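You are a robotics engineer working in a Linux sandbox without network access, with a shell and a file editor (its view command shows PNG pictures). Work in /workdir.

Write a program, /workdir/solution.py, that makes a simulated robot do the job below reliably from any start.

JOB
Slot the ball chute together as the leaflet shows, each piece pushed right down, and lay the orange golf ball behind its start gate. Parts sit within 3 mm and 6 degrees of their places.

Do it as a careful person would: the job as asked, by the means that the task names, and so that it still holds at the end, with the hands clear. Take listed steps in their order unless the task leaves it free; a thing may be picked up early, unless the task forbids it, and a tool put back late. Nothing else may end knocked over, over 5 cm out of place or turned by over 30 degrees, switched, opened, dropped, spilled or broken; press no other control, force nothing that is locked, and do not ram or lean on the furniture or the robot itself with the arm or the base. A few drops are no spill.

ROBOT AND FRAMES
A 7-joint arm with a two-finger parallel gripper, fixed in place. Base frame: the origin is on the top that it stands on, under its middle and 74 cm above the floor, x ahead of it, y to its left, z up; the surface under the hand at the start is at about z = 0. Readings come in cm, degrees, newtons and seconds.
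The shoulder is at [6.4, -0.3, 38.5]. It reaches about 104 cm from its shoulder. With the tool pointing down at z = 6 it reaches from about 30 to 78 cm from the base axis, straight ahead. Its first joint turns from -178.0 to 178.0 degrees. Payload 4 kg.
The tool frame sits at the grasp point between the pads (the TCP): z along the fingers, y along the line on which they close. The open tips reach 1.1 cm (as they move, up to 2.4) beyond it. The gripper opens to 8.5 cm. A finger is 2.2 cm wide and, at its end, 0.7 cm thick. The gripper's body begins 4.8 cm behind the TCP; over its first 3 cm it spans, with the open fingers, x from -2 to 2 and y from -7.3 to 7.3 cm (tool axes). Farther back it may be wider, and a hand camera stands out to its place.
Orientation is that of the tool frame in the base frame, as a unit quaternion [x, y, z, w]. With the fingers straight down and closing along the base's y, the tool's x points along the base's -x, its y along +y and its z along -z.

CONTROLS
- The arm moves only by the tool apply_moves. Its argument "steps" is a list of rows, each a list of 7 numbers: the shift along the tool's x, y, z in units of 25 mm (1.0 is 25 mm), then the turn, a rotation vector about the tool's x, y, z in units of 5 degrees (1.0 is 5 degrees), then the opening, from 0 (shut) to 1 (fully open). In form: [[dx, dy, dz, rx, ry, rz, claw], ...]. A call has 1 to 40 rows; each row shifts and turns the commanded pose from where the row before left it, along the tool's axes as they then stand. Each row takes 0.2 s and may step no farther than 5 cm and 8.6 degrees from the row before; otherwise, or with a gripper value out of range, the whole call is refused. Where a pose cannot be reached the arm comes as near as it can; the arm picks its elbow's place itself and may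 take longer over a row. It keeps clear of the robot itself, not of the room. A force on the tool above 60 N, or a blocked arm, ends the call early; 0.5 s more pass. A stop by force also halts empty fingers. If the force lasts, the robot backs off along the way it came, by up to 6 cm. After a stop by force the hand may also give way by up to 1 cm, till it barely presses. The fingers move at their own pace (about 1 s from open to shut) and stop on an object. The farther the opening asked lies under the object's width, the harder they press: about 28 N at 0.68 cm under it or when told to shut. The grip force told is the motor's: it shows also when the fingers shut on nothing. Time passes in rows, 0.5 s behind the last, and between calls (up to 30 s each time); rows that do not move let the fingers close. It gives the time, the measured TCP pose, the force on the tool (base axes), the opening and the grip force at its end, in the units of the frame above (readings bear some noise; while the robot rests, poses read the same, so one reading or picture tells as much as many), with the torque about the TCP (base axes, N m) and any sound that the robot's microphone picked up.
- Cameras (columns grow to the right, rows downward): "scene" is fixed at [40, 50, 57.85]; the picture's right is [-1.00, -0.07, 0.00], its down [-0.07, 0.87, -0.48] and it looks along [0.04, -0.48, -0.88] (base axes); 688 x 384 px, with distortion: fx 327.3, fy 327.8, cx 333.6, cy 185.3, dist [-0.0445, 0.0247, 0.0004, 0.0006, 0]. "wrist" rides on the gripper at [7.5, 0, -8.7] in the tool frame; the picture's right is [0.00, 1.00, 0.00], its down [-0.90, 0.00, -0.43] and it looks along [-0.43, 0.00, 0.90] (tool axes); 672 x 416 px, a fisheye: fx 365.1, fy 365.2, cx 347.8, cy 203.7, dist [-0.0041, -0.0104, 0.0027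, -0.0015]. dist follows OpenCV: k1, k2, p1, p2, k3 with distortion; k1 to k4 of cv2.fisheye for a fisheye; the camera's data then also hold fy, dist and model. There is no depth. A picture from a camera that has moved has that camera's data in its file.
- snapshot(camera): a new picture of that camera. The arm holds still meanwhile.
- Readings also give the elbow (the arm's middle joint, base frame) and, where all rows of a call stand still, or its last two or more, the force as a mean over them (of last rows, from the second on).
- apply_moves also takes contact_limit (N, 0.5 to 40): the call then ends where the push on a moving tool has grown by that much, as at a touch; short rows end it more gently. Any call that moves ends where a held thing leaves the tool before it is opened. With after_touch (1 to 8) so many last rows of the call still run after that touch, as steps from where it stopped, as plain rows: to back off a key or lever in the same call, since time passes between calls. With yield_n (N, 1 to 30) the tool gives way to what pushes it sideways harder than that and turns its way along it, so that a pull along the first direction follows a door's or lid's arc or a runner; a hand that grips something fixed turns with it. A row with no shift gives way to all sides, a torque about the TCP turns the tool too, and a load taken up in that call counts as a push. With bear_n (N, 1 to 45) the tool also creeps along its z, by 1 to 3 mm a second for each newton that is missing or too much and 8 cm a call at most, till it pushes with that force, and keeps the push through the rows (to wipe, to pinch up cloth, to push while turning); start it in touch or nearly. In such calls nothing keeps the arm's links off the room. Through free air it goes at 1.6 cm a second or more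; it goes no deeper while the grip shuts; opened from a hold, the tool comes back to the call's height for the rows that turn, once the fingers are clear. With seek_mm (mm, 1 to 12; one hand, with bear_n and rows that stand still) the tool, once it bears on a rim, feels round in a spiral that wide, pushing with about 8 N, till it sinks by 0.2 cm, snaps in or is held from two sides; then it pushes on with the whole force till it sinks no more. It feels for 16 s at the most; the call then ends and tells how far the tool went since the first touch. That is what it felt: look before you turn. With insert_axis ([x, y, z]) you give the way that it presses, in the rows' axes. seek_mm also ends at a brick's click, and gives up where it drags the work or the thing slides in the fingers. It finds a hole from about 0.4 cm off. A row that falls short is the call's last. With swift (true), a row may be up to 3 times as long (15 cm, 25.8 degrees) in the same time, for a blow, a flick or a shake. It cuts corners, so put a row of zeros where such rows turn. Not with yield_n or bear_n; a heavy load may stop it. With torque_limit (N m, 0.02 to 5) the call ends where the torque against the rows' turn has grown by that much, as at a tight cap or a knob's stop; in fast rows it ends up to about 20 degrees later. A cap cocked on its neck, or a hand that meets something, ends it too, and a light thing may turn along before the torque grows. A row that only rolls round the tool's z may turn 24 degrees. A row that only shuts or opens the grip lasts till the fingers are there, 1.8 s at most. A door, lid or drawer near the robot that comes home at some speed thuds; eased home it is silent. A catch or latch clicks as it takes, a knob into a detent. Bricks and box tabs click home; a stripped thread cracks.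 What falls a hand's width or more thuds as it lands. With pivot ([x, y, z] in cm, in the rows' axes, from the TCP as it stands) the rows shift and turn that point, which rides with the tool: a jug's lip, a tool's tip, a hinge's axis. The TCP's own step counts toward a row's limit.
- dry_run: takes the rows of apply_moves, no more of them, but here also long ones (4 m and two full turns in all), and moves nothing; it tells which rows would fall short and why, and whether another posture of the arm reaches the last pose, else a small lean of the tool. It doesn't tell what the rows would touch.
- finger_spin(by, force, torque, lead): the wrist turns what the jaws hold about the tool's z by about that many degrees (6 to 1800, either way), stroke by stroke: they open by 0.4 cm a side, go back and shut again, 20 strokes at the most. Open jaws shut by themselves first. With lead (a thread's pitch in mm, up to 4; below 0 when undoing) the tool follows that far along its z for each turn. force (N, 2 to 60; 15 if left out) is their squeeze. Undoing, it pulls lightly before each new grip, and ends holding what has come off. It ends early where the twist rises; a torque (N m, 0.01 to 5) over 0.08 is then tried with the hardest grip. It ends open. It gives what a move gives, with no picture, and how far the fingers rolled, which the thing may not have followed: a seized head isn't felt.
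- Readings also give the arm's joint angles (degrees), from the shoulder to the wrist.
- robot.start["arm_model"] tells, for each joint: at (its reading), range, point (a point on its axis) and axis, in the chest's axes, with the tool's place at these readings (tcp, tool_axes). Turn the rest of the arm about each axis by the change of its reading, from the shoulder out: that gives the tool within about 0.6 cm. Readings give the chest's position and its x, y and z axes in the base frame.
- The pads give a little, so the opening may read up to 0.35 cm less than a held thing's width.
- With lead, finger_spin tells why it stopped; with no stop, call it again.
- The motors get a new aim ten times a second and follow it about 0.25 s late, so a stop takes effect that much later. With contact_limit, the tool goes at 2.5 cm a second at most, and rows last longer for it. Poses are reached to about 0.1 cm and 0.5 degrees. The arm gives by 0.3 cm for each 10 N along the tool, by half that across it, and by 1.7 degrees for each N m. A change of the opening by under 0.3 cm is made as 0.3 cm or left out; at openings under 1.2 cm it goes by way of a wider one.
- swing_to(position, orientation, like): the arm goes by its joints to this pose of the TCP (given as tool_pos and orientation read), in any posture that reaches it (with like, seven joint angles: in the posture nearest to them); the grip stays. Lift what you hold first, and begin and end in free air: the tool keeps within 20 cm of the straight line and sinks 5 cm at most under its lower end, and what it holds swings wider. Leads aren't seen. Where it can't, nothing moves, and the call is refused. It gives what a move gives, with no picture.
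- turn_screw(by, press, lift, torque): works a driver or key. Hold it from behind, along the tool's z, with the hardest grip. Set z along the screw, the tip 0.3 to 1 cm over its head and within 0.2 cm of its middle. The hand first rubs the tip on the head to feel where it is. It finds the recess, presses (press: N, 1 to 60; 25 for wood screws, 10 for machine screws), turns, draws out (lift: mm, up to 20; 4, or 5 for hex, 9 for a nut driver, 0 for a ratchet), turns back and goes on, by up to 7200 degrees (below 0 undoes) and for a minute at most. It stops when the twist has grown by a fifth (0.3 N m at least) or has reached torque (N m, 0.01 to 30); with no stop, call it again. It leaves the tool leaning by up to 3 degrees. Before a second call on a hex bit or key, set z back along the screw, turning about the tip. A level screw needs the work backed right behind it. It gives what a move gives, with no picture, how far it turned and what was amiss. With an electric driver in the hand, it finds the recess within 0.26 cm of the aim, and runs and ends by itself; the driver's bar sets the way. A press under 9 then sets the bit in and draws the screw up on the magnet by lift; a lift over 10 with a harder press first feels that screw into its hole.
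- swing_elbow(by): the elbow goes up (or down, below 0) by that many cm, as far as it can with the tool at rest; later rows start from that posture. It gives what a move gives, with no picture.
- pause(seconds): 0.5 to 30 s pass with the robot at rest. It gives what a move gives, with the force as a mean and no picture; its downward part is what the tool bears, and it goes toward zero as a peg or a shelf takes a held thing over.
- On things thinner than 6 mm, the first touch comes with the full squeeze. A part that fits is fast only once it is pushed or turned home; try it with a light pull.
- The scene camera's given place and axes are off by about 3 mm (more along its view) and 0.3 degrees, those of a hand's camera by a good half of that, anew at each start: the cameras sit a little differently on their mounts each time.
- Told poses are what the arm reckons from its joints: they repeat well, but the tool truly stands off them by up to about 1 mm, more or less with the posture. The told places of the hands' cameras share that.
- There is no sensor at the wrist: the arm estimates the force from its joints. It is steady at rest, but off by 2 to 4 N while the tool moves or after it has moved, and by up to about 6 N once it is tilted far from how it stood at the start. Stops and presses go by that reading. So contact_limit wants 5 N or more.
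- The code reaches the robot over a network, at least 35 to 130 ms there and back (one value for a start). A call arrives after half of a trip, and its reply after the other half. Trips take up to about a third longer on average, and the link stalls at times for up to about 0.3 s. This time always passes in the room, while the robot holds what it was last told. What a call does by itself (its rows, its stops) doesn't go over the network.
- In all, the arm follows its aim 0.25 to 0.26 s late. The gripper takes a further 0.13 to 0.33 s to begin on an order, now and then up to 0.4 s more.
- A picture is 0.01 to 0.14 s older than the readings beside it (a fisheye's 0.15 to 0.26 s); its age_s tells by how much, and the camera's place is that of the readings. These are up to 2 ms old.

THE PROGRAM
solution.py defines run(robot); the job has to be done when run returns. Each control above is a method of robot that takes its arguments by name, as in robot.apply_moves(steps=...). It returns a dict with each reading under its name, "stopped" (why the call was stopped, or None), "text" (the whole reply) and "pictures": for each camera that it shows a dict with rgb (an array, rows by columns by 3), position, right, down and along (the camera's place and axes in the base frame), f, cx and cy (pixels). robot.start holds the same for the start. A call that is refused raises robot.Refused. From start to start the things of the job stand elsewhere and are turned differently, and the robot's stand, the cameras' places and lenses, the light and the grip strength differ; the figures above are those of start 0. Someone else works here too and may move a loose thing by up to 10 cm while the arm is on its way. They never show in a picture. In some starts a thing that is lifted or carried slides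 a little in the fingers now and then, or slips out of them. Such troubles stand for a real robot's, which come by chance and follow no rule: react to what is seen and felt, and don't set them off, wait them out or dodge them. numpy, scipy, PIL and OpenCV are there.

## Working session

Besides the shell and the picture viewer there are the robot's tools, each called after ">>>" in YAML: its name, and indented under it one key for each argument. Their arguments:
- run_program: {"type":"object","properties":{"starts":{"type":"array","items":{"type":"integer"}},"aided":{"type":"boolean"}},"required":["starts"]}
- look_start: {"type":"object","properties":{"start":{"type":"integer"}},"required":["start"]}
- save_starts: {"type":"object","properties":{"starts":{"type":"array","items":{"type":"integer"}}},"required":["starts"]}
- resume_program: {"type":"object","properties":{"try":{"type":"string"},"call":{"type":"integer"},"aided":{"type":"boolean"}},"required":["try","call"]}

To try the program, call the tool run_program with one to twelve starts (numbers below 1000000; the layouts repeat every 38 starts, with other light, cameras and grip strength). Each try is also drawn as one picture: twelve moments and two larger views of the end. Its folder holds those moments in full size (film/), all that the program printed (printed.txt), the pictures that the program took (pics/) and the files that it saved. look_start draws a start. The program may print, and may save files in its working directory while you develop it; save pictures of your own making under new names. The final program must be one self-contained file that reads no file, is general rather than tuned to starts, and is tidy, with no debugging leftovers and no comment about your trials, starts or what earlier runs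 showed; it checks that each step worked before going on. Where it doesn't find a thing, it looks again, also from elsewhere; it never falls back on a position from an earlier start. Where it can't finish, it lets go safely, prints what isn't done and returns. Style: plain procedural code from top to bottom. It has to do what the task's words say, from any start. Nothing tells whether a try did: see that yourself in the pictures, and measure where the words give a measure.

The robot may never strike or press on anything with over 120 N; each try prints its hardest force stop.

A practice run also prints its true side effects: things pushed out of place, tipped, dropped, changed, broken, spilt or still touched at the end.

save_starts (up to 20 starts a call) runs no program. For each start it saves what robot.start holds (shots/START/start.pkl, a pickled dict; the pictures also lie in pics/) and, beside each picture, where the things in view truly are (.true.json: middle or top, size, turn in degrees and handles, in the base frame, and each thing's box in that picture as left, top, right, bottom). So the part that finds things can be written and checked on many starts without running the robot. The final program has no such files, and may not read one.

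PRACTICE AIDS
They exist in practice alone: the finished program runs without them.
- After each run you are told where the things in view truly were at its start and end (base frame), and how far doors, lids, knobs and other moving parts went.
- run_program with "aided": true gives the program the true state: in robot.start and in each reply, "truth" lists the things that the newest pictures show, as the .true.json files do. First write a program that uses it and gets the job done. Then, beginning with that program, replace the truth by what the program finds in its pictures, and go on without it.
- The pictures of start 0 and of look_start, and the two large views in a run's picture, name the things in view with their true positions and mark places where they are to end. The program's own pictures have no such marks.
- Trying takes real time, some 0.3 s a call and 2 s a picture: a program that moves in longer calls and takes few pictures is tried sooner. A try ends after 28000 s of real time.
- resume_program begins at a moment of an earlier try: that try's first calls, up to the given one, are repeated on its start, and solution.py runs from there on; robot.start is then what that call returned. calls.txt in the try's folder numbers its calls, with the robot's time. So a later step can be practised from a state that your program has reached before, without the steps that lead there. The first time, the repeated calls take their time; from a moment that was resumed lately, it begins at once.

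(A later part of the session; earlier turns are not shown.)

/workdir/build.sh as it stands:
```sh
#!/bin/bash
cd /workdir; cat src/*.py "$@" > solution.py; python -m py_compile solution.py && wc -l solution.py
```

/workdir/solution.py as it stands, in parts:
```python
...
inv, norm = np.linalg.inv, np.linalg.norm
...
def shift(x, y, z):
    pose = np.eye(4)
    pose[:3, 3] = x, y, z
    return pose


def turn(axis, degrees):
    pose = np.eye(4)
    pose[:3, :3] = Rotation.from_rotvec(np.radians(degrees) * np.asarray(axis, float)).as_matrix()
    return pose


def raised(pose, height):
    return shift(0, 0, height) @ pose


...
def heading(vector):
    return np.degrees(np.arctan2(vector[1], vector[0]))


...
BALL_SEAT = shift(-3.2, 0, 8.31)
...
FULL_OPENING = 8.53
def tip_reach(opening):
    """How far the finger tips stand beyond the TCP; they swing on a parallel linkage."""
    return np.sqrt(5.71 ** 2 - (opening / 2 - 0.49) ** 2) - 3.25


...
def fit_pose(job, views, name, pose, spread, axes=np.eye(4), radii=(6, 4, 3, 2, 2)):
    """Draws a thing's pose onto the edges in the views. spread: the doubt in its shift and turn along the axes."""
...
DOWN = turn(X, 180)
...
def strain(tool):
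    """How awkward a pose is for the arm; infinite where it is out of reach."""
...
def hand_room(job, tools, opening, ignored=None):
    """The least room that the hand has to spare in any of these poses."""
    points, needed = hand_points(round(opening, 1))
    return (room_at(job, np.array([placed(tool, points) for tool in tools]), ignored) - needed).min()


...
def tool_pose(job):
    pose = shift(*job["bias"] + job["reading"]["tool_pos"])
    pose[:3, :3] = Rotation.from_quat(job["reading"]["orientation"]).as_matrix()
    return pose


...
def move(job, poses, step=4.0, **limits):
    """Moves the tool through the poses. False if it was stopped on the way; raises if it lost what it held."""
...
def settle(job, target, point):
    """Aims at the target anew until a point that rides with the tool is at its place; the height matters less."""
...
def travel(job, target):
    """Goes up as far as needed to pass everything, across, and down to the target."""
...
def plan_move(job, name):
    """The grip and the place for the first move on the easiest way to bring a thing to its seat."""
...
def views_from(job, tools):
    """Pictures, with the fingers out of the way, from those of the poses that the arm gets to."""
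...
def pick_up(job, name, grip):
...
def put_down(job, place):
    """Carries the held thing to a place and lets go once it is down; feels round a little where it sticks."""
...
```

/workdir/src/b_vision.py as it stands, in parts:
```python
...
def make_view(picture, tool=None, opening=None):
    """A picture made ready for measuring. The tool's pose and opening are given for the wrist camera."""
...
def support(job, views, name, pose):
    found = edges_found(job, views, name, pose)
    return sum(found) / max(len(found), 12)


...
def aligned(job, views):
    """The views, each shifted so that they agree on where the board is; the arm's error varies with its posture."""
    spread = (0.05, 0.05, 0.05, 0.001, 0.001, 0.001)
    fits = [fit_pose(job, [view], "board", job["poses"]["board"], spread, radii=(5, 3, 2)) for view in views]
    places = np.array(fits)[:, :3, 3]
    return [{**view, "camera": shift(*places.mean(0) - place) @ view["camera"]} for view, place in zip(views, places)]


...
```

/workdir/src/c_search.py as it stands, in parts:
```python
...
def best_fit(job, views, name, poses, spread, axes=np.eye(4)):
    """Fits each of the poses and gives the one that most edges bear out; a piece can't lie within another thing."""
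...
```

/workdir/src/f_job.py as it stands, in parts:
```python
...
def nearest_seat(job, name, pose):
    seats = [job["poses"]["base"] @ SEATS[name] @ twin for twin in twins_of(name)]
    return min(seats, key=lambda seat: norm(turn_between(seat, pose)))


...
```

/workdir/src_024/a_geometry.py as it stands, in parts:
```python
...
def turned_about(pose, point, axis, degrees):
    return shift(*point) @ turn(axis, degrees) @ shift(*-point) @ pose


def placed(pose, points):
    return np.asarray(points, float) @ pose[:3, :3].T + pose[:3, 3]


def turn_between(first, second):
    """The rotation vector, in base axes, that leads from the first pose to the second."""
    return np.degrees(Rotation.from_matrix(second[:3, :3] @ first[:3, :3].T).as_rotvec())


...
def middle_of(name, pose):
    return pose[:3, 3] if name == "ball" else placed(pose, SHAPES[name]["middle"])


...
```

>>> run_program:
  starts: [122,123,124,125,126,127,128,129,130,131,133,134]

```text
start 122: the program ran to its end; ended at 610 s after 523 calls; force stops 0; side effects: none; picture: runs/028_start122/film.png
truly, at the start (base frame, cm): tall brace middle [35.0, 42.0, 6.8], turned -180.0 degrees; short brace middle [35.0, 48.0, 3.2], turned -180.0 degrees; chute bed middle [26.0, 72.5, 2.3], turned 0.0 degrees; chute side middle [26.0, 27.5, 6.3], turned 0.0 degrees; chute side middle [26.0, 32.5, 6.3], turned 0.0 degrees; start gate middle [35.0, 54.0, 3.9], turned -180.0 degrees; orange golf ball middle [35.0, 60.0, 4.0], turned 90.0 degrees; green long-sleeved shirt middle [26.9, 9.9, 2.6], its own corners (two of the hem, then the upper outer ends) [[31.5, 10.5, 0.3], [32.0, 6.1, 0.1], [24.4, 3.8, 1.6], [19.0, 13.5, 0.4]], the middle of its top edge [23.6, 0.1, 0.2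], 17% lying open
truly, at the end (base frame, cm): tall brace middle [20.5, 42.4, 7.0], turned -180.0 degrees; short brace middle [20.5, 53.9, 3.3], turned -180.0 degrees; chute bed middle [20.6, 51.3, 6.8], turned 90.0 degrees; chute side middle [23.3, 51.2, 7.7], turned 90.0 degrees; chute side middle [17.6, 51.2, 7.7], turned 90.0 degrees; start gate middle [20.4, 50.3, 9.6], turned -180.0 degrees; orange golf ball middle [20.5, 47.9, 10.6], turned 142.0 degrees; chute work board middle [26.0, 51.0, 1.3], turned 90.0 degrees; chute base middle [20.5, 50.9, 1.5], turned 90.0 degrees; ball chute leaflet middle [-2.7, 46.3, 13.3], turned 88.0 degrees; green long-sleeved shirt middle [26.9, 9.9, 2.6], its own corners (two of the hem, then the upper outer ends) [[31.5, 10.5, 0.3], [32.0, 6.1, 0.1], [24.4, 3.8, 1.6], [19.0, 13.5, 0.4]], the middle of its top edge [23.6, 0.1, 0.2], 17% lying open
gate: it slipped out of the fingers
The chute is slotted together and the ball lies behind its gate.

start 123: the program ran to its end; ended at 474 s after 414 calls; force stops 0; side effects: none; picture: runs/028_start123/film.png
truly, at the start (base frame, cm): tall brace middle [40.0, 42.0, 6.8], turned -180.0 degrees; short brace middle [40.0, 48.0, 3.2], turned -180.0 degrees; chute bed middle [31.0, 72.5, 2.3], turned 0.0 degrees; chute side middle [31.0, 27.5, 6.3], turned 0.0 degrees; chute side middle [31.0, 32.5, 6.3], turned 0.0 degrees; start gate middle [40.0, 54.0, 3.9], turned -180.0 degrees; orange golf ball middle [40.0, 60.0, 4.0], turned 90.0 degrees; green long-sleeved shirt middle [31.9, 9.9, 2.6], its own corners (two of the hem, then the upper outer ends) [[36.5, 10.5, 0.3], [37.0, 6.1, 0.1], [29.4, 3.8, 1.6], [24.0, 13.5, 0.4]], the middle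 of its top edge [28.6, 0.1, 0.2], 17% lying open; chute work board middle [31.0, 51.0, 1.3], turned 90.0 degrees
truly, at the end (base frame, cm): tall brace middle [25.5, 42.4, 7.0], turned -180.0 degrees; short brace middle [25.5, 53.9, 3.3], turned -180.0 degrees; chute bed middle [25.5, 51.3, 6.8], turned 90.0 degrees; chute side middle [28.4, 51.2, 7.7], turned 90.0 degrees; chute side middle [22.7, 51.2, 7.7], turned 90.0 degrees; start gate middle [25.5, 50.2, 9.5], turned -180.0 degrees; orange golf ball middle [25.4, 47.9, 10.6], turned 141.0 degrees; chute work board middle [31.0, 51.0, 1.3], turned 90.0 degrees; chute base middle [25.5, 50.9, 1.5], turned 90.0 degrees; ball chute leaflet middle [3.1, 48.5, 13.3], turned 87.0 degrees; green long-sleeved shirt middle [31.9, 9.9, 2.6], its own corners (two of the hem, then the upper outer ends) [[36.5, 10.5, 0.3], [37.0, 6.1, 0.1], [29.4, 3.8, 1.6], [24.0, 13.5, 0.4]], the middle of its top edge [28.6, 0.1, 0.2], 17% lying open
The chute is slotted together and the ball lies behind its gate.

start 124: the program ran to its end; ended at 474 s after 412 calls; force stops 0; side effects: none; picture: runs/028_start124/film.png
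truly, at the start (base frame, cm): tall brace middle [40.0, 32.0, 6.8], turned -180.0 degrees; short brace middle [40.0, 38.0, 3.2], turned 180.0 degrees; chute bed middle [31.0, 62.5, 2.3], turned 0.0 degrees; chute side middle [31.0, 17.5, 6.3], turned 0.0 degrees; chute side middle [31.0, 22.5, 6.3], turned 0.0 degrees; start gate middle [40.0, 44.0, 3.9], turned 180.0 degrees; orange golf ball middle [40.0, 50.0, 4.0], turned 90.0 degrees; chute work board middle [31.0, 41.0, 1.3], turned 90.0 degrees; chute base middle [25.5, 41.0, 1.5], turned 90.0 degrees; green long-sleeved shirt middle [31.9, -0.1, 2.6], its own corners (two of the hem, then the upper outer ends) [[36.5, 0.5, 0.3], [37.0, -3.9, 0.1], [29.4, -6.2, 1.6], [24.0, 3.5, 0.4]], the middle of its top edge [28.6, -9.9, 0.2], 17% lying open
truly, at the end (base frame, cm): tall brace middle [25.5, 32.5, 7.0], turned -180.0 degrees; short brace middle [25.5, 44.0, 3.4], turned -180.0 degrees; chute bed middle [25.4, 41.5, 6.8], turned 91.0 degrees; chute side middle [28.3, 41.3, 7.7], turned 90.0 degrees; chute side middle [22.7, 41.3, 7.7], turned 90.0 degrees; start gate middle [25.5, 40.4, 9.5], turned -180.0 degrees; orange golf ball middle [25.5, 38.0, 10.6], turned 141.0 degrees; chute work board middle [31.0, 41.0, 1.3], turned 90.0 degrees; chute base middle [25.5, 41.1, 1.5], turned 90.0 degrees; ball chute leaflet middle [0.2, 43.7, 13.3], turned 96.0 degrees; green long-sleeved shirt middle [31.9, -0.1, 2.6], its own corners (two of the hem, then the upper outer ends) [[36.5, 0.5, 0.3], [37.0, -3.9, 0.1], [29.4, -6.2, 1.6], [24.0, 3.5, 0.4]], the middle of its top edge [28.6, -9.9, 0.2], 17% lying open
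The chute is slotted together and the ball lies behind its gate.

start 125: the program ran to its end; ended at 487 s after 413 calls; force stops 0; side effects: none; picture: runs/028_start125/film.png
truly, at the start (base frame, cm): tall brace middle [40.0, 42.0, 6.8], turned -180.0 degrees; short brace middle [40.0, 48.0, 3.2], turned 180.0 degrees; chute bed middle [31.0, 72.5, 2.3], turned 0.0 degrees; chute side middle [31.0, 27.5, 6.3], turned 0.0 degrees; chute side middle [31.0, 32.5, 6.3], turned 0.0 degrees; start gate middle [40.0, 54.0, 3.9], turned 180.0 degrees; orange golf ball middle [40.0, 60.0, 4.0], turned 90.0 degrees; chute work board middle [31.0, 51.0, 1.3], turned 90.0 degrees; chute base middle [25.5, 51.0, 1.5], turned 90.0 degrees; green long-sleeved shirt middle [31.9, 9.9, 2.6], its own corners (two of the hem, then the upper outer ends) [[36.5, 10.5, 0.3], [37.0, 6.1, 0.1], [29.4, 3.8, 1.6], [24.0, 13.5, 0.4]], the middle of its top edge [28.6, 0.1, 0.2], 17% lying open
truly, at the end (base frame, cm): tall brace middle [25.6, 42.5, 7.0], turned -180.0 degrees; short brace middle [25.5, 54.0, 3.3], turned -180.0 degrees; chute bed middle [25.6, 51.4, 6.8], turned 90.0 degrees; chute side middle [28.4, 51.3, 7.7], turned 90.0 degrees; chute side middle [22.7, 51.3, 7.7], turned 90.0 degrees; start gate middle [25.6, 50.3, 9.5], turned -180.0 degrees; orange golf ball middle [25.6, 48.0, 10.6], turned 141.0 degrees; chute work board middle [31.0, 51.0, 1.3], turned 90.0 degrees; chute base middle [25.5, 51.0, 1.5], turned 90.0 degrees; ball chute leaflet middle [2.6, 52.4, 13.3], turned 86.0 degrees; green long-sleeved shirt middle [31.9, 9.9, 2.6], its own corners (two of the hem, then the upper outer ends) [[36.5, 10.5, 0.3],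 [37.0, 6.1, 0.1], [29.4, 3.8, 1.6], [24.0, 13.5, 0.4]], the middle of its top edge [28.6, 0.1, 0.2], 17% lying open
The chute is slotted together and the ball lies behind its gate.

start 126: the program ran to its end; ended at 464 s after 401 calls; force stops 0; side effects: none; picture: runs/028_start126/film.png
truly, at the start (base frame, cm): tall brace middle [35.0, 37.0, 6.8], turned -180.0 degrees; short brace middle [35.0, 43.0, 3.2], turned 180.0 degrees; chute bed middle [26.0, 67.5, 2.3], turned 0.0 degrees; chute side middle [26.0, 22.5, 6.3], turned 0.0 degrees; chute side middle [26.0, 27.5, 6.3], turned 0.0 degrees; start gate middle [35.0, 49.0, 3.9], turned 180.0 degrees; orange golf ball middle [35.0, 55.0, 4.0], turned 90.0 degrees; green long-sleeved shirt middle [26.9, 4.9, 2.6], its own corners (two of the hem, then the upper outer ends) [[31.5, 5.5, 0.3], [32.0, 1.1, 0.1], [24.4, -1.2, 1.6], [19.0, 8.5, 0.4]], the middle of its top edge [23.6, -4.9, 0.2], 17% lying open
truly, at the end (base frame, cm): tall brace middle [20.5, 37.5, 7.0], turned -180.0 degrees; short brace middle [20.5, 49.0, 3.4], turned -180.0 degrees; chute bed middle [20.5, 46.5, 6.8], turned 90.0 degrees; chute side middle [23.3, 46.3, 7.7], turned 90.0 degrees; chute side middle [17.6, 46.3, 7.7], turned 90.0 degrees; start gate middle [20.5, 45.3, 9.5], turned -180.0 degrees; orange golf ball middle [20.5, 43.0, 10.6], turned 139.0 degrees; chute work board middle [26.0, 46.0, 1.3], turned 90.0 degrees; chute base middle [20.5, 46.0, 1.5], turned 90.0 degrees; ball chute leaflet middle [-1.3, 49.0, 13.3], turned 91.0 degrees; green long-sleeved shirt middle [26.9, 4.9, 2.6], its own corners (two of the hem, then the upper outer ends) [[31.5, 5.5, 0.3], [32.0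, 1.1, 0.1], [24.4, -1.2, 1.6], [19.0, 8.5, 0.4]], the middle of its top edge [23.6, -4.9, 0.2], 17% lying open
The chute is slotted together and the ball lies behind its gate.

start 127: the program ran to its end; ended at 523 s after 435 calls; force stops 0; side effects: none; picture: runs/028_start127/film.png
truly, at the start (base frame, cm): tall brace middle [54.4, 4.9, 6.8], turned 135.0 degrees; short brace middle [58.7, 9.2, 3.2], turned 135.0 degrees; chute bed middle [69.7, 32.9, 2.3], turned -45.0 degrees; chute side middle [37.8, 1.1, 6.3], turned -45.0 degrees; chute side middle [41.4, 4.6, 6.3], turned -45.0 degrees; start gate middle [62.9, 13.4, 3.9], turned 135.0 degrees; orange golf ball middle [67.2, 17.7, 4.0], turned 45.0 degrees; green long-sleeved shirt middle [26.0, -12.0, 2.6], its own corners (two of the hem, then the upper outer ends) [[29.7, -14.9, 0.3], [26.9, -18.3, 0.1], [19.9, -14.6, 1.6], [23.0, -3.9, 0.4]], the middle of its top edge [16.7, -16.6, 0.2], 17% lying open
truly, at the end (base frame, cm): tall brace middle [44.6, 15.6, 7.0], turned 135.0 degrees; short brace middle [52.7, 23.7, 3.3], turned 135.0 degrees; chute bed middle [51.0, 21.9, 6.8], turned 45.0 degrees; chute side middle [52.8, 19.8, 7.7], turned 45.0 degrees; chute side middle [48.8, 23.8, 7.7], turned 45.0 degrees; start gate middle [50.1, 21.1, 9.5], turned 135.0 degrees; orange golf ball middle [48.4, 19.5, 10.6], turned 93.0 degrees; chute work board middle [54.5, 17.7, 1.3], turned 45.0 degrees; chute base middle [50.6, 21.6, 1.5], turned 45.0 degrees; ball chute leaflet middle [31.9, 37.5, 13.3], turned 51.0 degrees; green long-sleeved shirt middle [26.0, -12.0, 2.6], its own corners (two of the hem, then the upper outer ends) [[29.7, -14.9, 0.3],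 [26.9, -18.3, 0.1], [19.9, -14.6, 1.6], [23.0, -3.9, 0.4]], the middle of its top edge [16.7, -16.6, 0.2], 17% lying open
The chute is slotted together and the ball lies behind its gate.

start 128: the program ran to its end; ended at 491 s after 417 calls; force stops 0; side effects: none; picture: runs/028_start128/film.png
truly, at the start (base frame, cm): tall brace middle [35.0, 47.0, 6.8], turned -180.0 degrees; short brace middle [35.0, 53.0, 3.2], turned 180.0 degrees; chute bed middle [26.0, 77.5, 2.3], turned 0.0 degrees; chute side middle [26.0, 32.5, 6.3], turned 0.0 degrees; chute side middle [26.0, 37.5, 6.3], turned 0.0 degrees; start gate middle [35.0, 59.0, 3.9], turned 180.0 degrees; orange golf ball middle [35.0, 65.0, 4.0], turned 90.0 degrees; green long-sleeved shirt middle [26.9, 14.9, 2.6], its own corners (two of the hem, then the upper outer ends) [[31.5, 15.5, 0.3], [32.0, 11.1, 0.1], [24.4, 8.8, 1.6], [19.0, 18.5, 0.4]], the middle of its top edge [23.6, 5.1, 0.2], 17% lying open; chute work board middle [26.0, 56.0, 1.3], turned 90.0 degrees; chute base middle [20.5, 56.0, 1.5], turned 90.0 degrees
truly, at the end (base frame, cm): tall brace middle [20.5, 47.5, 7.0], turned -180.0 degrees; short brace middle [20.5, 59.0, 3.3], turned -180.0 degrees; chute bed middle [20.5, 56.5, 6.8], turned 90.0 degrees; chute side middle [23.3, 56.3, 7.7], turned 90.0 degrees; chute side middle [17.6, 56.3, 7.7], turned 90.0 degrees; start gate middle [20.5, 55.4, 9.5], turned -180.0 degrees; orange golf ball middle [20.4, 53.0, 10.6], turned 139.0 degrees; chute work board middle [26.0, 56.0, 1.3], turned 90.0 degrees; chute base middle [20.5, 56.0, 1.5], turned 90.0 degrees; ball chute leaflet middle [-0.7, 53.5, 13.3], turned 91.0 degrees; green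 long-sleeved shirt middle [26.9, 14.9, 2.6], its own corners (two of the hem, then the upper outer ends) [[31.5, 15.5, 0.3], [32.0, 11.1, 0.1], [24.4, 8.8, 1.6], [19.0, 18.5, 0.4]], the middle of its top edge [23.6, 5.1, 0.2], 17% lying open
The chute is slotted together and the ball lies behind its gate.

start 129: the program ran to its end; ended at 496 s after 413 calls; force stops 0; side effects: none; picture: runs/028_start129/film.png
truly, at the start (base frame, cm): tall brace middle [35.0, 42.0, 6.8], turned -180.0 degrees; short brace middle [35.0, 48.0, 3.2], turned -180.0 degrees; chute bed middle [26.0, 72.5, 2.3], turned 0.0 degrees; chute side middle [26.0, 27.5, 6.3], turned 0.0 degrees; chute side middle [26.0, 32.5, 6.3], turned 0.0 degrees; start gate middle [35.0, 54.0, 3.9], turned -180.0 degrees; orange golf ball middle [35.0, 60.0, 4.0], turned 90.0 degrees; chute work board middle [26.0, 51.0, 1.3], turned 90.0 degrees; chute base middle [20.5, 51.0, 1.5], turned 90.0 degrees; green long-sleeved shirt middle [26.9, 9.9, 2.6], its own corners (two of the hem, then the upper outer ends) [[31.5, 10.5, 0.3], [32.0, 6.1, 0.1], [24.4, 3.8, 1.6], [19.0, 13.5, 0.4]], the middle of its top edge [23.6, 0.1, 0.2], 17% lying open; ball chute leaflet middle [-4.4, 49.7, 13.3], turned 86.0 degrees
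truly, at the end (base frame, cm): tall brace middle [20.5, 42.4, 7.0], turned -180.0 degrees; short brace middle [20.5, 53.9, 3.4], turned -180.0 degrees; chute bed middle [20.5, 51.3, 6.8], turned 90.0 degrees; chute side middle [23.3, 51.2, 7.7], turned 90.0 degrees; chute side middle [17.7, 51.2, 7.7], turned 90.0 degrees; start gate middle [20.5, 50.2, 9.5], turned -180.0 degrees; orange golf ball middle [20.6, 47.9, 10.6], turned 138.0 degrees; chute work board middle [26.0, 51.0, 1.3], turned 90.0 degrees; chute base middle [20.5, 50.9, 1.5], turned 90.0 degrees; ball chute leaflet middle [-4.4, 49.7, 13.3], turned 86.0 degrees; green long-sleeved shirt middle [26.9, 9.9, 2.6], its own corners (two of the hem, then the upper outer ends) [[31.5, 10.5, 0.3], [32.0, 6.1, 0.1], [24.4, 3.8, 1.6], [19.0, 13.5, 0.4]], the middle of its top edge [23.6, 0.1, 0.2], 17% lying open
The chute is slotted together and the ball lies behind its gate.

start 130: the program ran to its end; ended at 498 s after 403 calls; force stops 0; side effects: none; picture: runs/028_start130/film.png
truly, at the start (base frame, cm): tall brace middle [40.0, 32.0, 6.8], turned -180.0 degrees; short brace middle [40.0, 38.0, 3.2], turned -180.0 degrees; chute bed middle [31.0, 62.5, 2.3], turned 0.0 degrees; chute side middle [31.0, 17.5, 6.3], turned 0.0 degrees; chute side middle [31.0, 22.5, 6.3], turned 0.0 degrees; start gate middle [40.0, 44.0, 3.9], turned -180.0 degrees; orange golf ball middle [40.0, 50.0, 4.0], turned 90.0 degrees; chute base middle [25.5, 41.0, 1.5], turned 90.0 degrees; ball chute leaflet middle [3.9, 45.5, 13.3], turned 93.0 degrees; chute work board middle [31.0, 41.0, 1.3], turned 90.0 degrees
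truly, at the end (base frame, cm): tall brace middle [25.5, 32.5, 7.0], turned -180.0 degrees; short brace middle [25.5, 44.1, 3.3], turned -180.0 degrees; chute bed middle [25.6, 41.5, 6.8], turned 90.0 degrees; chute side middle [28.4, 41.3, 7.7], turned 90.0 degrees; chute side middle [22.6, 41.3, 7.7], turned 90.0 degrees; start gate middle [25.6, 40.4, 9.5], turned -180.0 degrees; orange golf ball middle [25.5, 38.0, 10.6], turned 139.0 degrees; chute work board middle [31.0, 41.0, 1.3], turned 90.0 degrees; chute base middle [25.5, 41.0, 1.5], turned 90.0 degrees; ball chute leaflet middle [3.9, 45.5, 13.3], turned 93.0 degrees; green long-sleeved shirt middle [31.9, -0.1, 2.6], its own corners (two of the hem, then the upper outer ends) [[36.5, 0.5, 0.3], [37.0, -3.9, 0.1], [29.4, -6.2, 1.6], [24.0, 3.5, 0.4]], the middle of its top edge [28.6, -9.9, 0.2], 17% lying open
The chute is slotted together and the ball lies behind its gate.

start 131: the program ran to its end; ended at 512 s after 438 calls; force stops 0; side effects: none; picture: runs/028_start131/film.png
truly, at the start (base frame, cm): tall brace middle [30.0, 42.0, 6.8], turned -180.0 degrees; short brace middle [30.0, 48.0, 3.2], turned -180.0 degrees; chute bed middle [21.0, 72.5, 2.3], turned 0.0 degrees; chute side middle [21.0, 27.5, 6.3], turned 0.0 degrees; chute side middle [21.0, 32.5, 6.3], turned 0.0 degrees; start gate middle [30.0, 54.0, 3.9], turned -180.0 degrees; orange golf ball middle [30.0, 60.0, 4.0], turned 90.0 degrees; ball chute leaflet middle [-8.8, 50.3, 13.3], turned 92.0 degrees; chute base middle [15.5, 51.0, 1.5], turned 90.0 degrees; chute work board middle [21.0, 51.0, 1.3], turned 90.0 degrees
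truly, at the end (base frame, cm): tall brace middle [15.5, 42.5, 7.0], turned -180.0 degrees; short brace middle [15.5, 54.0, 3.3], turned -180.0 degrees; chute bed middle [15.5, 51.5, 6.8], turned 90.0 degrees; chute side middle [18.4, 51.3, 7.7], turned 90.0 degrees; chute side middle [12.7, 51.3, 7.7], turned 90.0 degrees; start gate middle [15.6, 50.4, 9.5], turned -180.0 degrees; orange golf ball middle [15.6, 48.0, 10.6], turned 90.0 degrees; chute work board middle [21.0, 51.0, 1.3], turned 90.0 degrees; chute base middle [15.5, 51.0, 1.5], turned 90.0 degrees; ball chute leaflet middle [-8.8, 50.3, 13.3], turned 92.0 degrees; green long-sleeved shirt middle [21.9, 9.9, 2.6], its own corners (two of the hem, then the upper outer ends) [[26.5, 10.5, 0.3], [27.0, 6.1, 0.1], [19.4, 3.8, 1.6], [14.0, 13.5, 0.4]], the middle of its top edge [18.6, 0.1, 0.2], 17% lying open
The chute is slotted together and the ball lies behind its gate.

start 133: the program ran to its end; ended at 537 s after 439 calls; force stops 0; side effects: none; picture: runs/028_start133/film.png
truly, at the start (base frame, cm): tall brace middle [35.0, 37.0, 6.8], turned -180.0 degrees; short brace middle [35.0, 43.0, 3.2], turned 180.0 degrees; chute bed middle [26.0, 67.5, 2.3], turned 0.0 degrees; chute side middle [26.0, 22.5, 6.3], turned 0.0 degrees; chute side middle [26.0, 27.5, 6.3], turned 0.0 degrees; start gate middle [35.0, 49.0, 3.9], turned 180.0 degrees; orange golf ball middle [35.0, 55.0, 4.0], turned 90.0 degrees; ball chute leaflet middle [-2.1, 49.5, 13.3], turned 95.0 degrees; chute base middle [20.5, 46.0, 1.5], turned 90.0 degrees; chute work board middle [26.0, 46.0, 1.3], turned 90.0 degrees
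truly, at the end (base frame, cm): tall brace middle [20.5, 37.5, 7.0], turned -180.0 degrees; short brace middle [20.5, 49.0, 3.4], turned -180.0 degrees; chute bed middle [20.5, 46.5, 6.8], turned 90.0 degrees; chute side middle [23.4, 46.3, 7.7], turned 90.0 degrees; chute side middle [17.6, 46.3, 7.7], turned 90.0 degrees; start gate middle [20.5, 45.4, 9.5], turned -180.0 degrees; orange golf ball middle [20.4, 43.0, 10.6], turned 142.0 degrees; chute work board middle [26.0, 46.0, 1.3], turned 90.0 degrees; chute base middle [20.5, 46.0, 1.5], turned 90.0 degrees; ball chute leaflet middle [-2.1, 49.5, 13.3], turned 95.0 degrees; green long-sleeved shirt middle [26.9, 4.9, 2.6], its own corners (two of the hem, then the upper outer ends) [[31.5, 5.5, 0.3], [32.0, 1.1, 0.1], [24.4, -1.2, 1.6], [19.0, 8.5, 0.4]], the middle of its top edge [23.6, -4.9, 0.2], 17% lying open
The chute is slotted together and the ball lies behind its gate.

start 134: the program ran to its end; ended at 474 s after 422 calls; force stops 0; side effects: none; picture: runs/028_start134/film.png
truly, at the start (base frame, cm): tall brace middle [35.0, 37.0, 6.8], turned -180.0 degrees; short brace middle [35.0, 43.0, 3.2], turned -180.0 degrees; chute bed middle [26.0, 67.5, 2.3], turned 0.0 degrees; chute side middle [26.0, 22.5, 6.3], turned 0.0 degrees; chute side middle [26.0, 27.5, 6.3], turned 0.0 degrees; start gate middle [35.0, 49.0, 3.9], turned -180.0 degrees; orange golf ball middle [35.0, 55.0, 4.0], turned 90.0 degrees; green long-sleeved shirt middle [26.9, 4.9, 2.6], its own corners (two of the hem, then the upper outer ends) [[31.5, 5.5, 0.3], [32.0, 1.1, 0.1], [24.4, -1.2, 1.6], [19.0, 8.5, 0.4]], the middle of its top edge [23.6, -4.9, 0.2], 17% lying open; chute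 work board middle [26.0, 46.0, 1.3], turned 90.0 degrees
truly, at the end (base frame, cm): tall brace middle [20.5, 37.5, 7.0], turned -180.0 degrees; short brace middle [20.5, 49.0, 3.3], turned -180.0 degrees; chute bed middle [20.5, 46.4, 6.8], turned 90.0 degrees; chute side middle [23.3, 46.3, 7.7], turned 90.0 degrees; chute side middle [17.6, 46.2, 7.7], turned 90.0 degrees; start gate middle [20.5, 45.3, 9.5], turned -180.0 degrees; orange golf ball middle [20.5, 43.0, 10.6], turned 141.0 degrees; chute work board middle [26.0, 46.0, 1.3], turned 90.0 degrees; chute base middle [20.5, 46.0, 1.5], turned 90.0 degrees; ball chute leaflet middle [-3.2, 45.7, 13.3], turned 92.0 degrees; green long-sleeved shirt middle [26.9, 4.9, 2.6], its own corners (two of the hem, then the upper outer ends) [[31.5, 5.5, 0.3], [32.0, 1.1, 0.1], [24.4, -1.2, 1.6], [19.0, 8.5, 0.4]], the middle of its top edge [23.6, -4.9, 0.2], 17% lying open
The chute is slotted together and the ball lies behind its gate.
```

```bash
cd /workdir && python - <<'E'
import numpy as np
# true end middles from the run report: base(x,y,yaw), tall, short, bed, side, side, gate, ball
D={122:((20.5,50.9,90),(20.5,42.4,7.0),(20.5,53.9,3.3),(20.6,51.3,6.8),(23.3,51.2,7.7),(17.6,51.2,7.7),(20.4,50.3,9.6),(20.5,47.9,10.6)),
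123:((25.5,50.9,90),(25.5,42.4,7.0),(25.5,53.9,3.3),(25.5,51.3,6.8),(28.4,51.2,7.7),(22.7,51.2,7.7),(25.5,50.2,9.5),(25.4,47.9,10.6)),
124:((25.5,41.1,90),(25.5,32.5,7.0),(25.5,44.0,3.4),(25.4,41.5,6.8),(28.3,41.3,7.7),(22.7,41.3,7.7),(25.5,40.4,9.5),(25.5,38.0,10.6)),
125:((25.5,51.0,90),(25.6,42.5,7.0),(25.5,54.0,3.3),(25.6,51.4,6.8),(28.4,51.3,7.7),(22.7,51.3,7.7),(25.6,50.3,9.5),(25.6,48.0,10.6)),
126:((20.5,46.0,90),(20.5,37.5,7.0),(20.5,49.0,3.4),(20.5,46.5,6.8),(23.3,46.3,7.7),(17.6,46.3,7.7),(20.5,45.3,9.5),(20.5,43.0,10.6)),
127:((50.6,21.6,45),(44.6,15.6,7.0),(52.7,23.7,3.3),(51.0,21.9,6.8),(52.8,19.8,7.7),(48.8,23.8,7.7),(50.1,21.1,9.5),(48.4,19.5,10.6)),
128:((20.5,56.0,90),(20.5,47.5,7.0),(20.5,59.0,3.3),(20.5,56.5,6.8),(23.3,56.3,7.7),(17.6,56.3,7.7),(20.5,55.4,9.5),(20.4,53.0,10.6)),
129:((20.5,50.9,90),(20.5,42.4,7.0),(20.5,53.9,3.4),(20.5,51.3,6.8),(23.3,51.2,7.7),(17.7,51.2,7.7),(20.5,50.2,9.5),(20.6,47.9,10.6)),
130:((25.5,41.0,90),(25.5,32.5,7.0),(25.5,44.1,3.3),(25.6,41.5,6.8),(28.4,41.3,7.7),(22.6,41.3,7.7),(25.6,40.4,9.5),(25.5,38.0,10.6)),
131:((15.5,51.0,90),(15.5,42.5,7.0),(15.5,54.0,3.3),(15.5,51.5,6.8),(18.4,51.3,7.7),(12.7,51.3,7.7),(15.6,50.4,9.5),(15.6,48.0,10.6)),
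133:((20.5,46.0,90),(20.5,37.5,7.0),(20.5,49.0,3.4),(20.5,46.5,6.8),(23.4,46.3,7.7),(17.6,46.3,7.7),(20.5,45.4,9.5),(20.4,43.0,10.6)),
134:((20.5,46.0,90),(20.5,37.5,7.0),(20.5,49.0,3.3),(20.5,46.4,6.8),(23.3,46.3,7.7),(17.6,46.2,7.7),(20.5,45.3,9.5),(20.5,43.0,10.6))}
N=np.array([(-8.5,0,7.05),(3,0,3.36),(.38,0,6.82),(.25,-2.85,7.7),(.25,2.85,7.7),(-.78,0,9.5),(-3.0,0,10.6)])
for k,(b,*p) in D.items():
    a=np.radians(b[2]); R=np.array([[np.cos(a),-np.sin(a),0],[np.sin(a),np.cos(a),0],[0,0,1]])
    print(k,np.round(10*np.linalg.norm((np.array(p)-(b[0],b[1],0))@R-N,axis=1),1),'mm')
E
md5sum solution.py
```

```text
122 [0.5 0.6 1.  0.7 0.7 2.3 0. ] mm
123 [0.5 0.6 0.3 0.7 0.7 0.8 1. ] mm
124 [1.1 1.1 1.  0.7 0.7 0.8 1. ] mm
125 [1.1 0.6 1.  0.7 0.7 1.3 1. ] mm
126 [0.5 0.4 1.2 0.7 0.7 0.8 0. ] mm
127 [0.5 0.7 1.4 0.4 0.4 0.7 0.8] mm
128 [0.5 0.6 1.2 0.7 0.7 1.8 1. ] mm
129 [0.5 0.4 0.3 0.7 0.7 0.8 1. ] mm
130 [0.5 1.2 1.6 0.7 0.7 2.1 0. ] mm
131 [0.5 0.6 1.2 0.7 0.7 2.1 1. ] mm
133 [0.5 0.4 1.2 0.7 0.7 1.8 1. ] mm
134 [0.5 0.6 0.3 0.7 0.7 0.8 0. ] mm
5cba5b71ebd16943a834a06ba0ee5d63  solution.py
```

View /workdir/runs/028_start122/film.png

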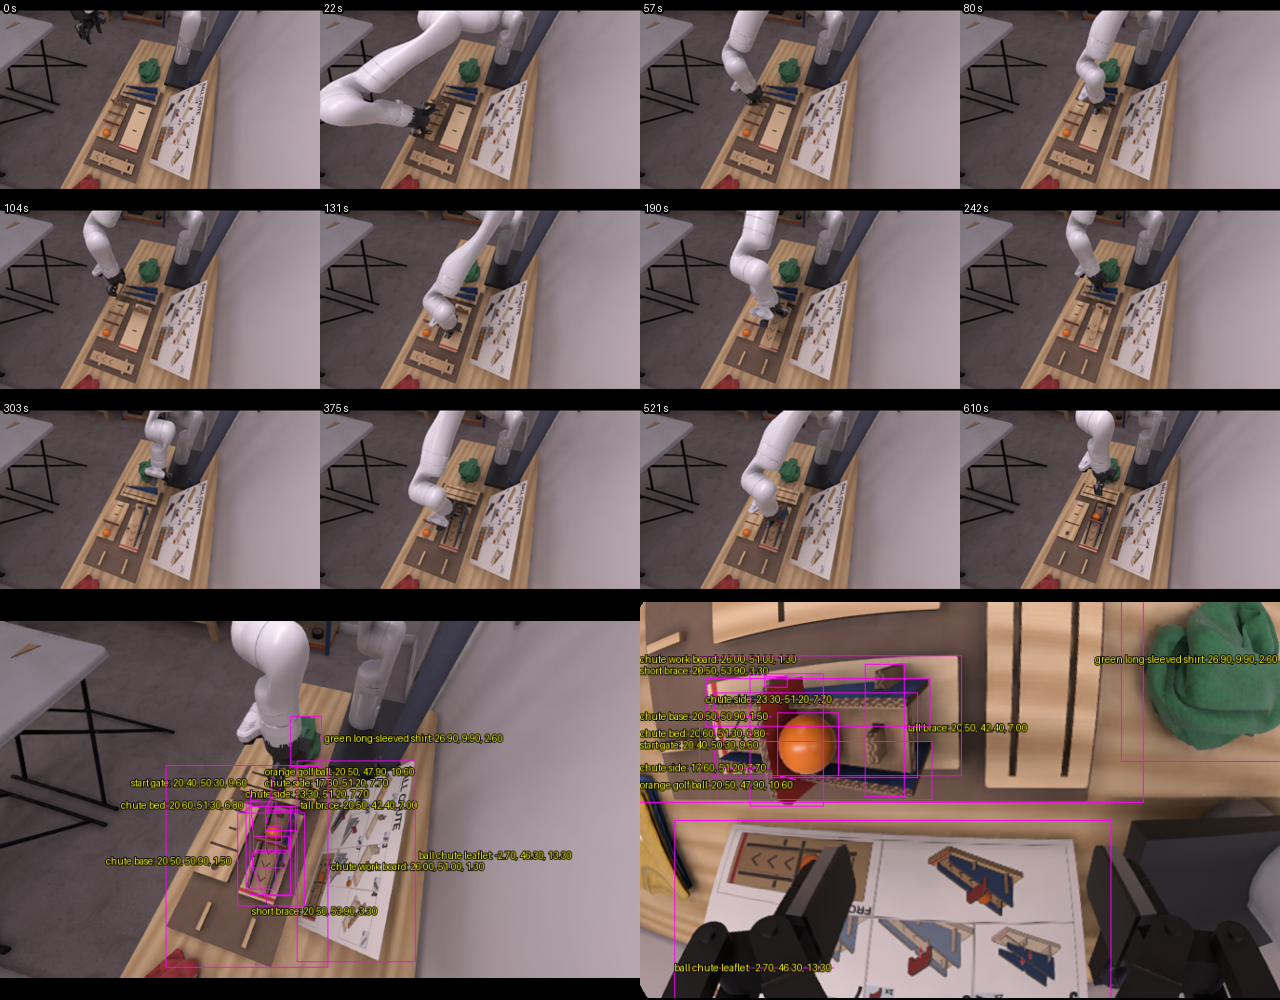

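```bash
cd /workdir && python - <<'E'
import pickle,glob,numpy as np
np.set_printoptions(suppress=True,precision=2)
for f in sorted(glob.glob('runs/027_*/rec.pkl')):
    rec=[r for r in pickle.load(open(f,'rb')) if r[0]=='inspect']
    out=[]
    for r in ([x for x in rec if x[2]=='gate'][-1],rec[-1]):
        T={t['name']:t for t in r[-1]}
        if 'start gate' in T and 'chute base' in T:
            b,g=T['chute base'],T['start gate']; a=np.radians(b['yaw']); R=np.array([[np.cos(a),-np.sin(a),0],[np.sin(a),np.cos(a),0],[0,0,1]])
            out.append('%s tilt %s'%((np.array(g['centre'])-[*b['centre'][:2],0])@R,g['tilt']))
    print(f[9:17],' -> '.join(out),{t['name']:t['tilt'] for t in rec[-1][-1] if t['name'] in('tall brace','short brace','chute bed','chute side')})
E
```

```text
start112 [-0.78 -0.07  9.5 ] tilt 0 -> [-0.64 -0.07  9.5 ] tilt 5 {'tall brace': 0, 'short brace': 0, 'chute bed': 20, 'chute side': 0}
start113 [-0.8  0.1  9.5] tilt 0 -> [-0.8  0.1  9.5] tilt 0 {'tall brace': 0, 'short brace': 0, 'chute bed': 20, 'chute side': 0}
start114 [-0.92 -0.07  9.5 ] tilt 0 -> [-0.71 -0.    9.6 ] tilt 6 {'tall brace': 1, 'short brace': 1, 'chute bed': 20, 'chute side': 0}
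start115 [-0.9 -0.   9.5] tilt 0 -> [-0.7 -0.   9.5] tilt 6 {'tall brace': 1, 'short brace': 0, 'chute bed': 20, 'chute side': 0}
start116 [-0.7  0.1  9.5] tilt 0 -> [-0.6  0.1  9.6] tilt 6 {'tall brace': 1, 'short brace': 1, 'chute bed': 20, 'chute side': 0}
start117 [-0.8 -0.1  9.5] tilt 0 -> [-0.7 -0.1  9.6] tilt 6 {'tall brace': 0, 'short brace': 1, 'chute bed': 20, 'chute side': 0}
start118 [-0.78  0.07  9.5 ] tilt 0 -> [-0.57 -0.    9.6 ] tilt 6 {'tall brace': 0, 'short brace': 0, 'chute bed': 20, 'chute side': 0}
start119 [-0.85  0.14  9.5 ] tilt 0 -> [-0.71  0.14  9.5 ] tilt 6 {'tall brace': 0, 'short brace': 0, 'chute bed': 20, 'chute side': 0}
start120 [-0.85 -0.    9.5 ] tilt 0 -> [-0.71 -0.    9.6 ] tilt 6 {'tall brace': 0, 'short brace': 0, 'chute bed': 20, 'chute side': 0}
start121 [-0.78 -0.07  9.5 ] tilt 0 -> [-0.71 -0.    9.5 ] tilt 6 {'tall brace': 1, 'short brace': 1, 'chute bed': 20, 'chute side': 0}
```

```bash
cd /workdir && cat > t16.py <<'E'
from dev.viz import *
import os
first=True
for f in sorted(sum([glob.glob('runs/%s_*/rec.pkl'%p) for p in sys.argv[1:]],[])):
    rec=[r for r in pickle.load(open(f,'rb')) if r[0]=='inspect']
    r=rec[-1]
    if r[2]!='ball' or 'gate' not in r[3]['poses'] or r[6][2,3]<9: continue
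    j=r[3]; j['poses']['ball']=r[6]
    T={t['name']:t for t in (r[-1] or [])}
    if first and 'start gate' in T: print(T['start gate']); first=False
    views=aligned(j,[make_view(*v) for v in r[4]]); B=j['poses']['base']; g0=j['poses'].pop('gate')
    piv=placed(B,(-.78,0,5.64)); seat=nearest_seat(j,'gate',g0)
    g=best_fit(j,views,'gate',[turned_about(g0,piv,B[:3,1],a) for a in (3,4.5,6,7.5)],(.3,.3,.3,4,4,4))
    print(f[5:17],'before',turn_between(seat,g0)@B[:3,:3],'after',turn_between(seat,g)@B[:3,:3],'d',(middle_of('gate',g)-middle_of('gate',g0))@B[:3,:3],round(support(j,views,'gate',g),2),T.get('start gate',{}).get('tilt'))
E
python t16.py 027 023 022 019 | sed 's/  */ /g'
```

```text
{'name': 'start gate', 'centre': [50.0, 21.1, 9.5], 'size': [9.2, 0.6, 5.8], 'yaw': 135.0, 'tilt': 6, 'foot_top_z': [6.6, 12.5]}
019_start38/ before [ 0.09 -0.23 0.28] after [-0.07 5.87 0.00] d [0.17 0.03 0.03] 0.87 6
019_start39/ before [ 0.06 -0.47 0.15] after [0.37 5.52 0.46] d [0.14 0.03 0.05] 0.93 6
019_start53/ before [-0.02 -0.37 -0.22] after [ 0.17 5.51 -0.01] d [0.12 0.01 0.03] 0.85 6
019_start66/ before [ 0.12 -0.48 -0.23] after [-0.02 5.54 -0.22] d [0.18 0.03 0.02] 0.88 6
019_start67/ before [ 0.04 -0.28 -0.00] after [ 0.18 5.45 -0.07] d [0.09 0.03 0.06] 0.93 6
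019_start68/ before [-0.14 -0.36 -0.40] after [0.19 6.02 0.23] d [0.16 0.01 0.06] 0.91 6
019_start69/ before [ 0.09 -0.18 0.75] after [0.38 5.09 0.26] d [ 0.12 -0.02 0.01] 0.89 6
019_start70/ before [ 0.01 -0.19 -0.13] after [-0.05 5.33 -0.08] d [0.17 0.02 0.01] 0.94 6
019_start71/ before [-0.05 -0.35 0.18] after [0.04 5.37 0.19] d [0.14 0.03 0.00] 0.87 6
019_start73/ before [-0.04 -0.25 0.00] after [-0.12 5.46 -0.52] d [0.05 0.05 0.02] 0.95 6
019_start74/ before [-0.15 0.01 0.04] after [-0.66 4.97 -0.34] d [0.12 0.03 0.05] 0.85 5
022_start62/ before [-0.08 -0.10 0.68] after [0.11 5.76 0.14] d [0.12 0.02 0.02] 0.93 6
022_start76/ before [ 0.06 -0.20 -0.04] after [0.17 5.71 0.13] d [ 0.19 -0.01 0.06] 0.86 6
022_start77/ before [ 0.10 -0.29 -0.08] after [ 0.28 5.46 -0.17] d [0.10 0.02 0.02] 0.93 6
022_start78/ before [-0.07 -0.12 0.25] after [-0.23 5.26 -0.33] d [0.20 0.01 0.04] 0.86 6
022_start79/ before [-0.14 -0.25 0.17] after [0.08 5.39 0.08] d [0.08 0.02 0.01] 0.91 6
022_start80/ before [ 0.02 -0.51 -0.73] after [ 0.04 5.19 -0.60] d [0.13 0.03 0.05] 0.97 6
022_start81/ before [-0.15 -0.21 0.18] after [-0.17 5.10 -0.24] d [0.15 0.01 0.04] 0.91 6
023_start60/ before [-0.03 -0.38 -0.04] after [-0.02 5.11 -0.23] d [0.15 0.01 0.03] 0.91 5
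023_start64/ before [-0.03 -0.29 0.48] after [0.13 5.48 0.08] d [ 0.12 -0.02 0.03] 0.91 6
023_start82/ before [-0.08 -0.59 -0.03] after [0.09 5.68 0.04] d [0.11 0.00 0.08] 0.89 6
023_start83/ before [-0.04 -0.17 -0.31] after [ 0.01 5.29 -0.31] d [ 0.19 -0.01 0.03] 0.91 5
023_start84/ before [-0.25 -0.83 -0.25] after [ 0.12 4.73 -0.25] d [ 0.05 -0.02 -0.01] 0.91 5
027_start112 before [-0.10 -0.25 0.40] after [ 0.10 5.10 -0.00] d [0.12 0.00 0.00] 0.9 5
027_start114 before [-0.04 -0.30 -0.07] after [ 0.13 5.83 -0.07] d [ 0.20 -0.01 0.03] 0.91 6
027_start115 before [-0.22 -0.18 -0.08] after [-0.37 4.91 -0.55] d [0.21 0.03 0.07] 0.9 6
027_start116 before [ 0.15 -0.27 -0.32] after [0.51 5.76 0.12] d [0.11 0.00 0.05] 0.92 6
027_start117 before [ 0.04 -0.45 -0.17] after [-0.28 5.34 -0.28] d [0.13 0.05 0.05] 0.9 6
027_start118 before [ 0.22 -0.28 -0.07] after [ 0.02 5.49 -0.25] d [0.18 0.04 0.03] 0.94 6
027_start119 before [-0.17 -0.30 0.20] after [-0.08 5.36 0.01] d [0.20 0.01 0.02] 0.92 6
027_start120 before [-0.04 -0.55 -0.62] after [ 0.15 4.94 -0.46] d [0.14 0.02 0.11] 0.88 6
027_start121 before [ 0.10 -0.31 0.08] after [0.29 5.30 0.09] d [0.11 0.02 0.02] 0.95 6
```

```bash
cd /workdir && cp solution.py solution_028_clean.py && cp -r src src_028 && cat > dev/tilt_exp.py <<'E'


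import pickle,base64
np.set_printoptions(suppress=True,floatmode='fixed',precision=2,linewidth=220)
def side_views(job):
    B=job['poses']['base']
    if 'tools' not in job:
        job['tools']=[]
        for dx in (-2.5,0,2.5):
            c=[B@shift(-.78+dx,-4.6,7.5)@turn(X,r)@turn(Z,yaw)@DOWN@shift(0,0,-d) for r in (25,35,45,55) for yaw in range(0,360,30) for d in (6,8,10)]
            c=[t for t in c if strain(t)<3.5 and hand_room(job,[t],FULL_OPENING)>.9]
            def q(t):
                v=placed(inv(B)@t,(7.5,0,-8.7))-(-.78,-4.6,7.5); return -abs(v[1])/norm(v)**2
            job['tools'].append(min(c,key=q))
    return views_from(job,job['tools'])
def tilt(job,label):
    views=side_views(job); B=job['poses']['base']; g0=job['poses'].pop('gate'); seat=nearest_seat(job,'gate',g0)
    piv=placed(B,(-.78,0,5.64))
    g=best_fit(job,views,'gate',[turned_about(seat,piv,B[:3,1],a) for a in (0,3,5.5)],(.3,.3,.3,4,4,4))
    each=[(turn_between(seat,fit_pose(job,[v],'gate',g,(.2,.02,.05,.01,4,.01),B,(2,2,2)))@B[:3,:3])[1] for v in views]
    T={t['name']:t for t in job['robot'].snapshot(camera='wrist').get('truth',[])}
    print(label,turn_between(seat,g)@B[:3,:3],(middle_of('gate',g)-middle_of('gate',seat))@B[:3,:3],np.array(each),round(support(job,views,'gate',g),2),T.get('start gate',{}).get('tilt'))
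    job['poses']['gate']=g
def press_gate(job):
    g=job['poses']['gate']; B=job['poses']['base']
    top=placed(g,(0,5.8,0))
    tool=min((shift(*top+Z*tip_reach(0))@turn(Z,heading(B[:3,0])+y)@DOWN for y in (0,180)),key=strain)
    job['opening']=0; travel(job,raised(tool,4)); move(job,[raised(tool,.3)],.5); settle(job,raised(tool,.3),2*Z)
    for depth in (.1,.25,.4,.55):
        move(job,[raised(tool,-depth)],.2)
        if job['reading']['contact_force'][2]>7: break
    print('pressed',depth,job['reading']['contact_force'])
    move(job,[raised(tool,.5)],.2); move(job,[raised(tool,5)],1)
def run(robot):
    job={"robot": robot, "reading": robot.pause(seconds=.5), "opening": FULL_OPENING,"held":None,**pickle.loads(base64.b64decode(_STATE))}
    job['aim']=tool_pose(job)
    grip,place=plan_move(job,'ball')
    tilt(job,'before')
    place=(place[0],shift(*_OFFSET)@place[1],place[2])
    pick_up(job,'ball',grip); put_down(job,place); job['poses']['ball']=job['poses']['base']@shift(.2,0,-.08)@BALL_SEAT
    tilt(job,'laid')
    press_gate(job); tilt(job,'pressed')
    robot.pause(seconds=30); tilt(job,'later')
E
cat > dev/mkexp.py <<'E'
import pickle,sys,re,base64,numpy as np,subprocess
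run=sys.argv[1]; r=[x for x in pickle.load(open(f'runs/{run}/rec.pkl','rb')) if x[0]=='plan' and x[2]=='ball'][-1]
s=r[3]; s['bias']=np.array([float(v) for v in re.search(r'bias \[(.*?)\]',open(f'runs/{run}/trace.txt').read()).group(1).split()])
open('dev/state.py','w').write('_STATE=%r\n_OFFSET=%s\n'%(base64.b64encode(pickle.dumps(s)),sys.argv[2]))
subprocess.run(['./build.sh','dev/tilt_exp.py','dev/state.py']); print('call',r[1])
E
python dev/mkexp.py 026_start109 0,0,0
```

```text
1449 solution.py
call 374
```

>>> resume_program:
  try: "026_start109"
  call: 374
  aided: true

```text
start 109: the program ran to its end; ended at 558 s after 93 calls; force stops 0; side effects: none; picture: runs/029_start109/film.png
truly, at the start (base frame, cm): tall brace middle [35.0, 37.0, 6.8], turned -180.0 degrees; short brace middle [35.0, 43.0, 3.2], turned -180.0 degrees; chute bed middle [26.0, 67.5, 2.3], turned 0.0 degrees; chute side middle [26.0, 22.5, 6.3], turned 0.0 degrees; chute side middle [26.0, 27.5, 6.3], turned 0.0 degrees; start gate middle [35.0, 49.0, 3.9], turned -180.0 degrees; orange golf ball middle [35.0, 55.0, 4.0], turned 90.0 degrees; chute work board middle [26.0, 46.0, 1.3], turned 90.0 degrees; chute base middle [20.5, 46.0, 1.5], turned 90.0 degrees; ball chute leaflet middle [-4.2, 45.4, 13.3], turned 91.0 degrees
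truly, at the end (base frame, cm): tall brace middle [20.5, 37.5, 7.0], turned -180.0 degrees; short brace middle [20.4, 49.0, 3.4], turned -180.0 degrees; chute bed middle [20.5, 46.4, 6.8], turned 90.0 degrees; chute side middle [23.3, 46.3, 7.7], turned 90.0 degrees; chute side middle [17.6, 46.2, 7.7], turned 90.0 degrees; start gate middle [20.4, 45.3, 9.5], turned -180.0 degrees; orange golf ball middle [20.5, 43.0, 10.6], turned 140.0 degrees; chute work board middle [26.0, 46.0, 1.3], turned 90.0 degrees; chute base middle [20.5, 46.0, 1.5], turned 90.0 degrees; ball chute leaflet middle [-4.2, 45.4, 13.3], turned 91.0 degrees; red t-shirt middle [29.8, 88.0, 2.2], its own corners (two of the hem, then the upper outer ends) [[34.8, 90.4, 0.3], [29.4, 87.4, 0.2], [26.5, 94.2, 0.1], [34.2, 76.5, 0.1]], the middle of its top edge [25.2, 84.5, 0.2], 22% lying open; green long-sleeved shirt middle [26.9, 4.9, 2.6], its own corners (two of the hem, then the upper outer ends) [[31.5, 5.5, 0.3], [32.0, 1.1, 0.1], [24.4, -1.2, 1.6], [19.0, 8.5, 0.4]], the middle of its top edge [23.6, -4.9, 0.2], 17% lying open
before [ 0.43 -0.21  0.36] [-0.05 -0.14  0.01] [ 0.11 -0.48 -1.07] 0.88 0
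laid [-0.01  4.57 -0.75] [ 0.12  0.02 -0.07] [5.37 4.68 4.18] 0.79 6
pressed 0.4 [-0.8, -2.8, 8.4]
pressed [-0.00  5.02 -0.52] [ 0.14 -0.03 -0.09] [5.74 5.16 4.43] 0.88 6
later [ 0.04  4.75 -0.47] [ 0.16 -0.03 -0.05] [5.45 5.09 4.34] 0.71 6
```

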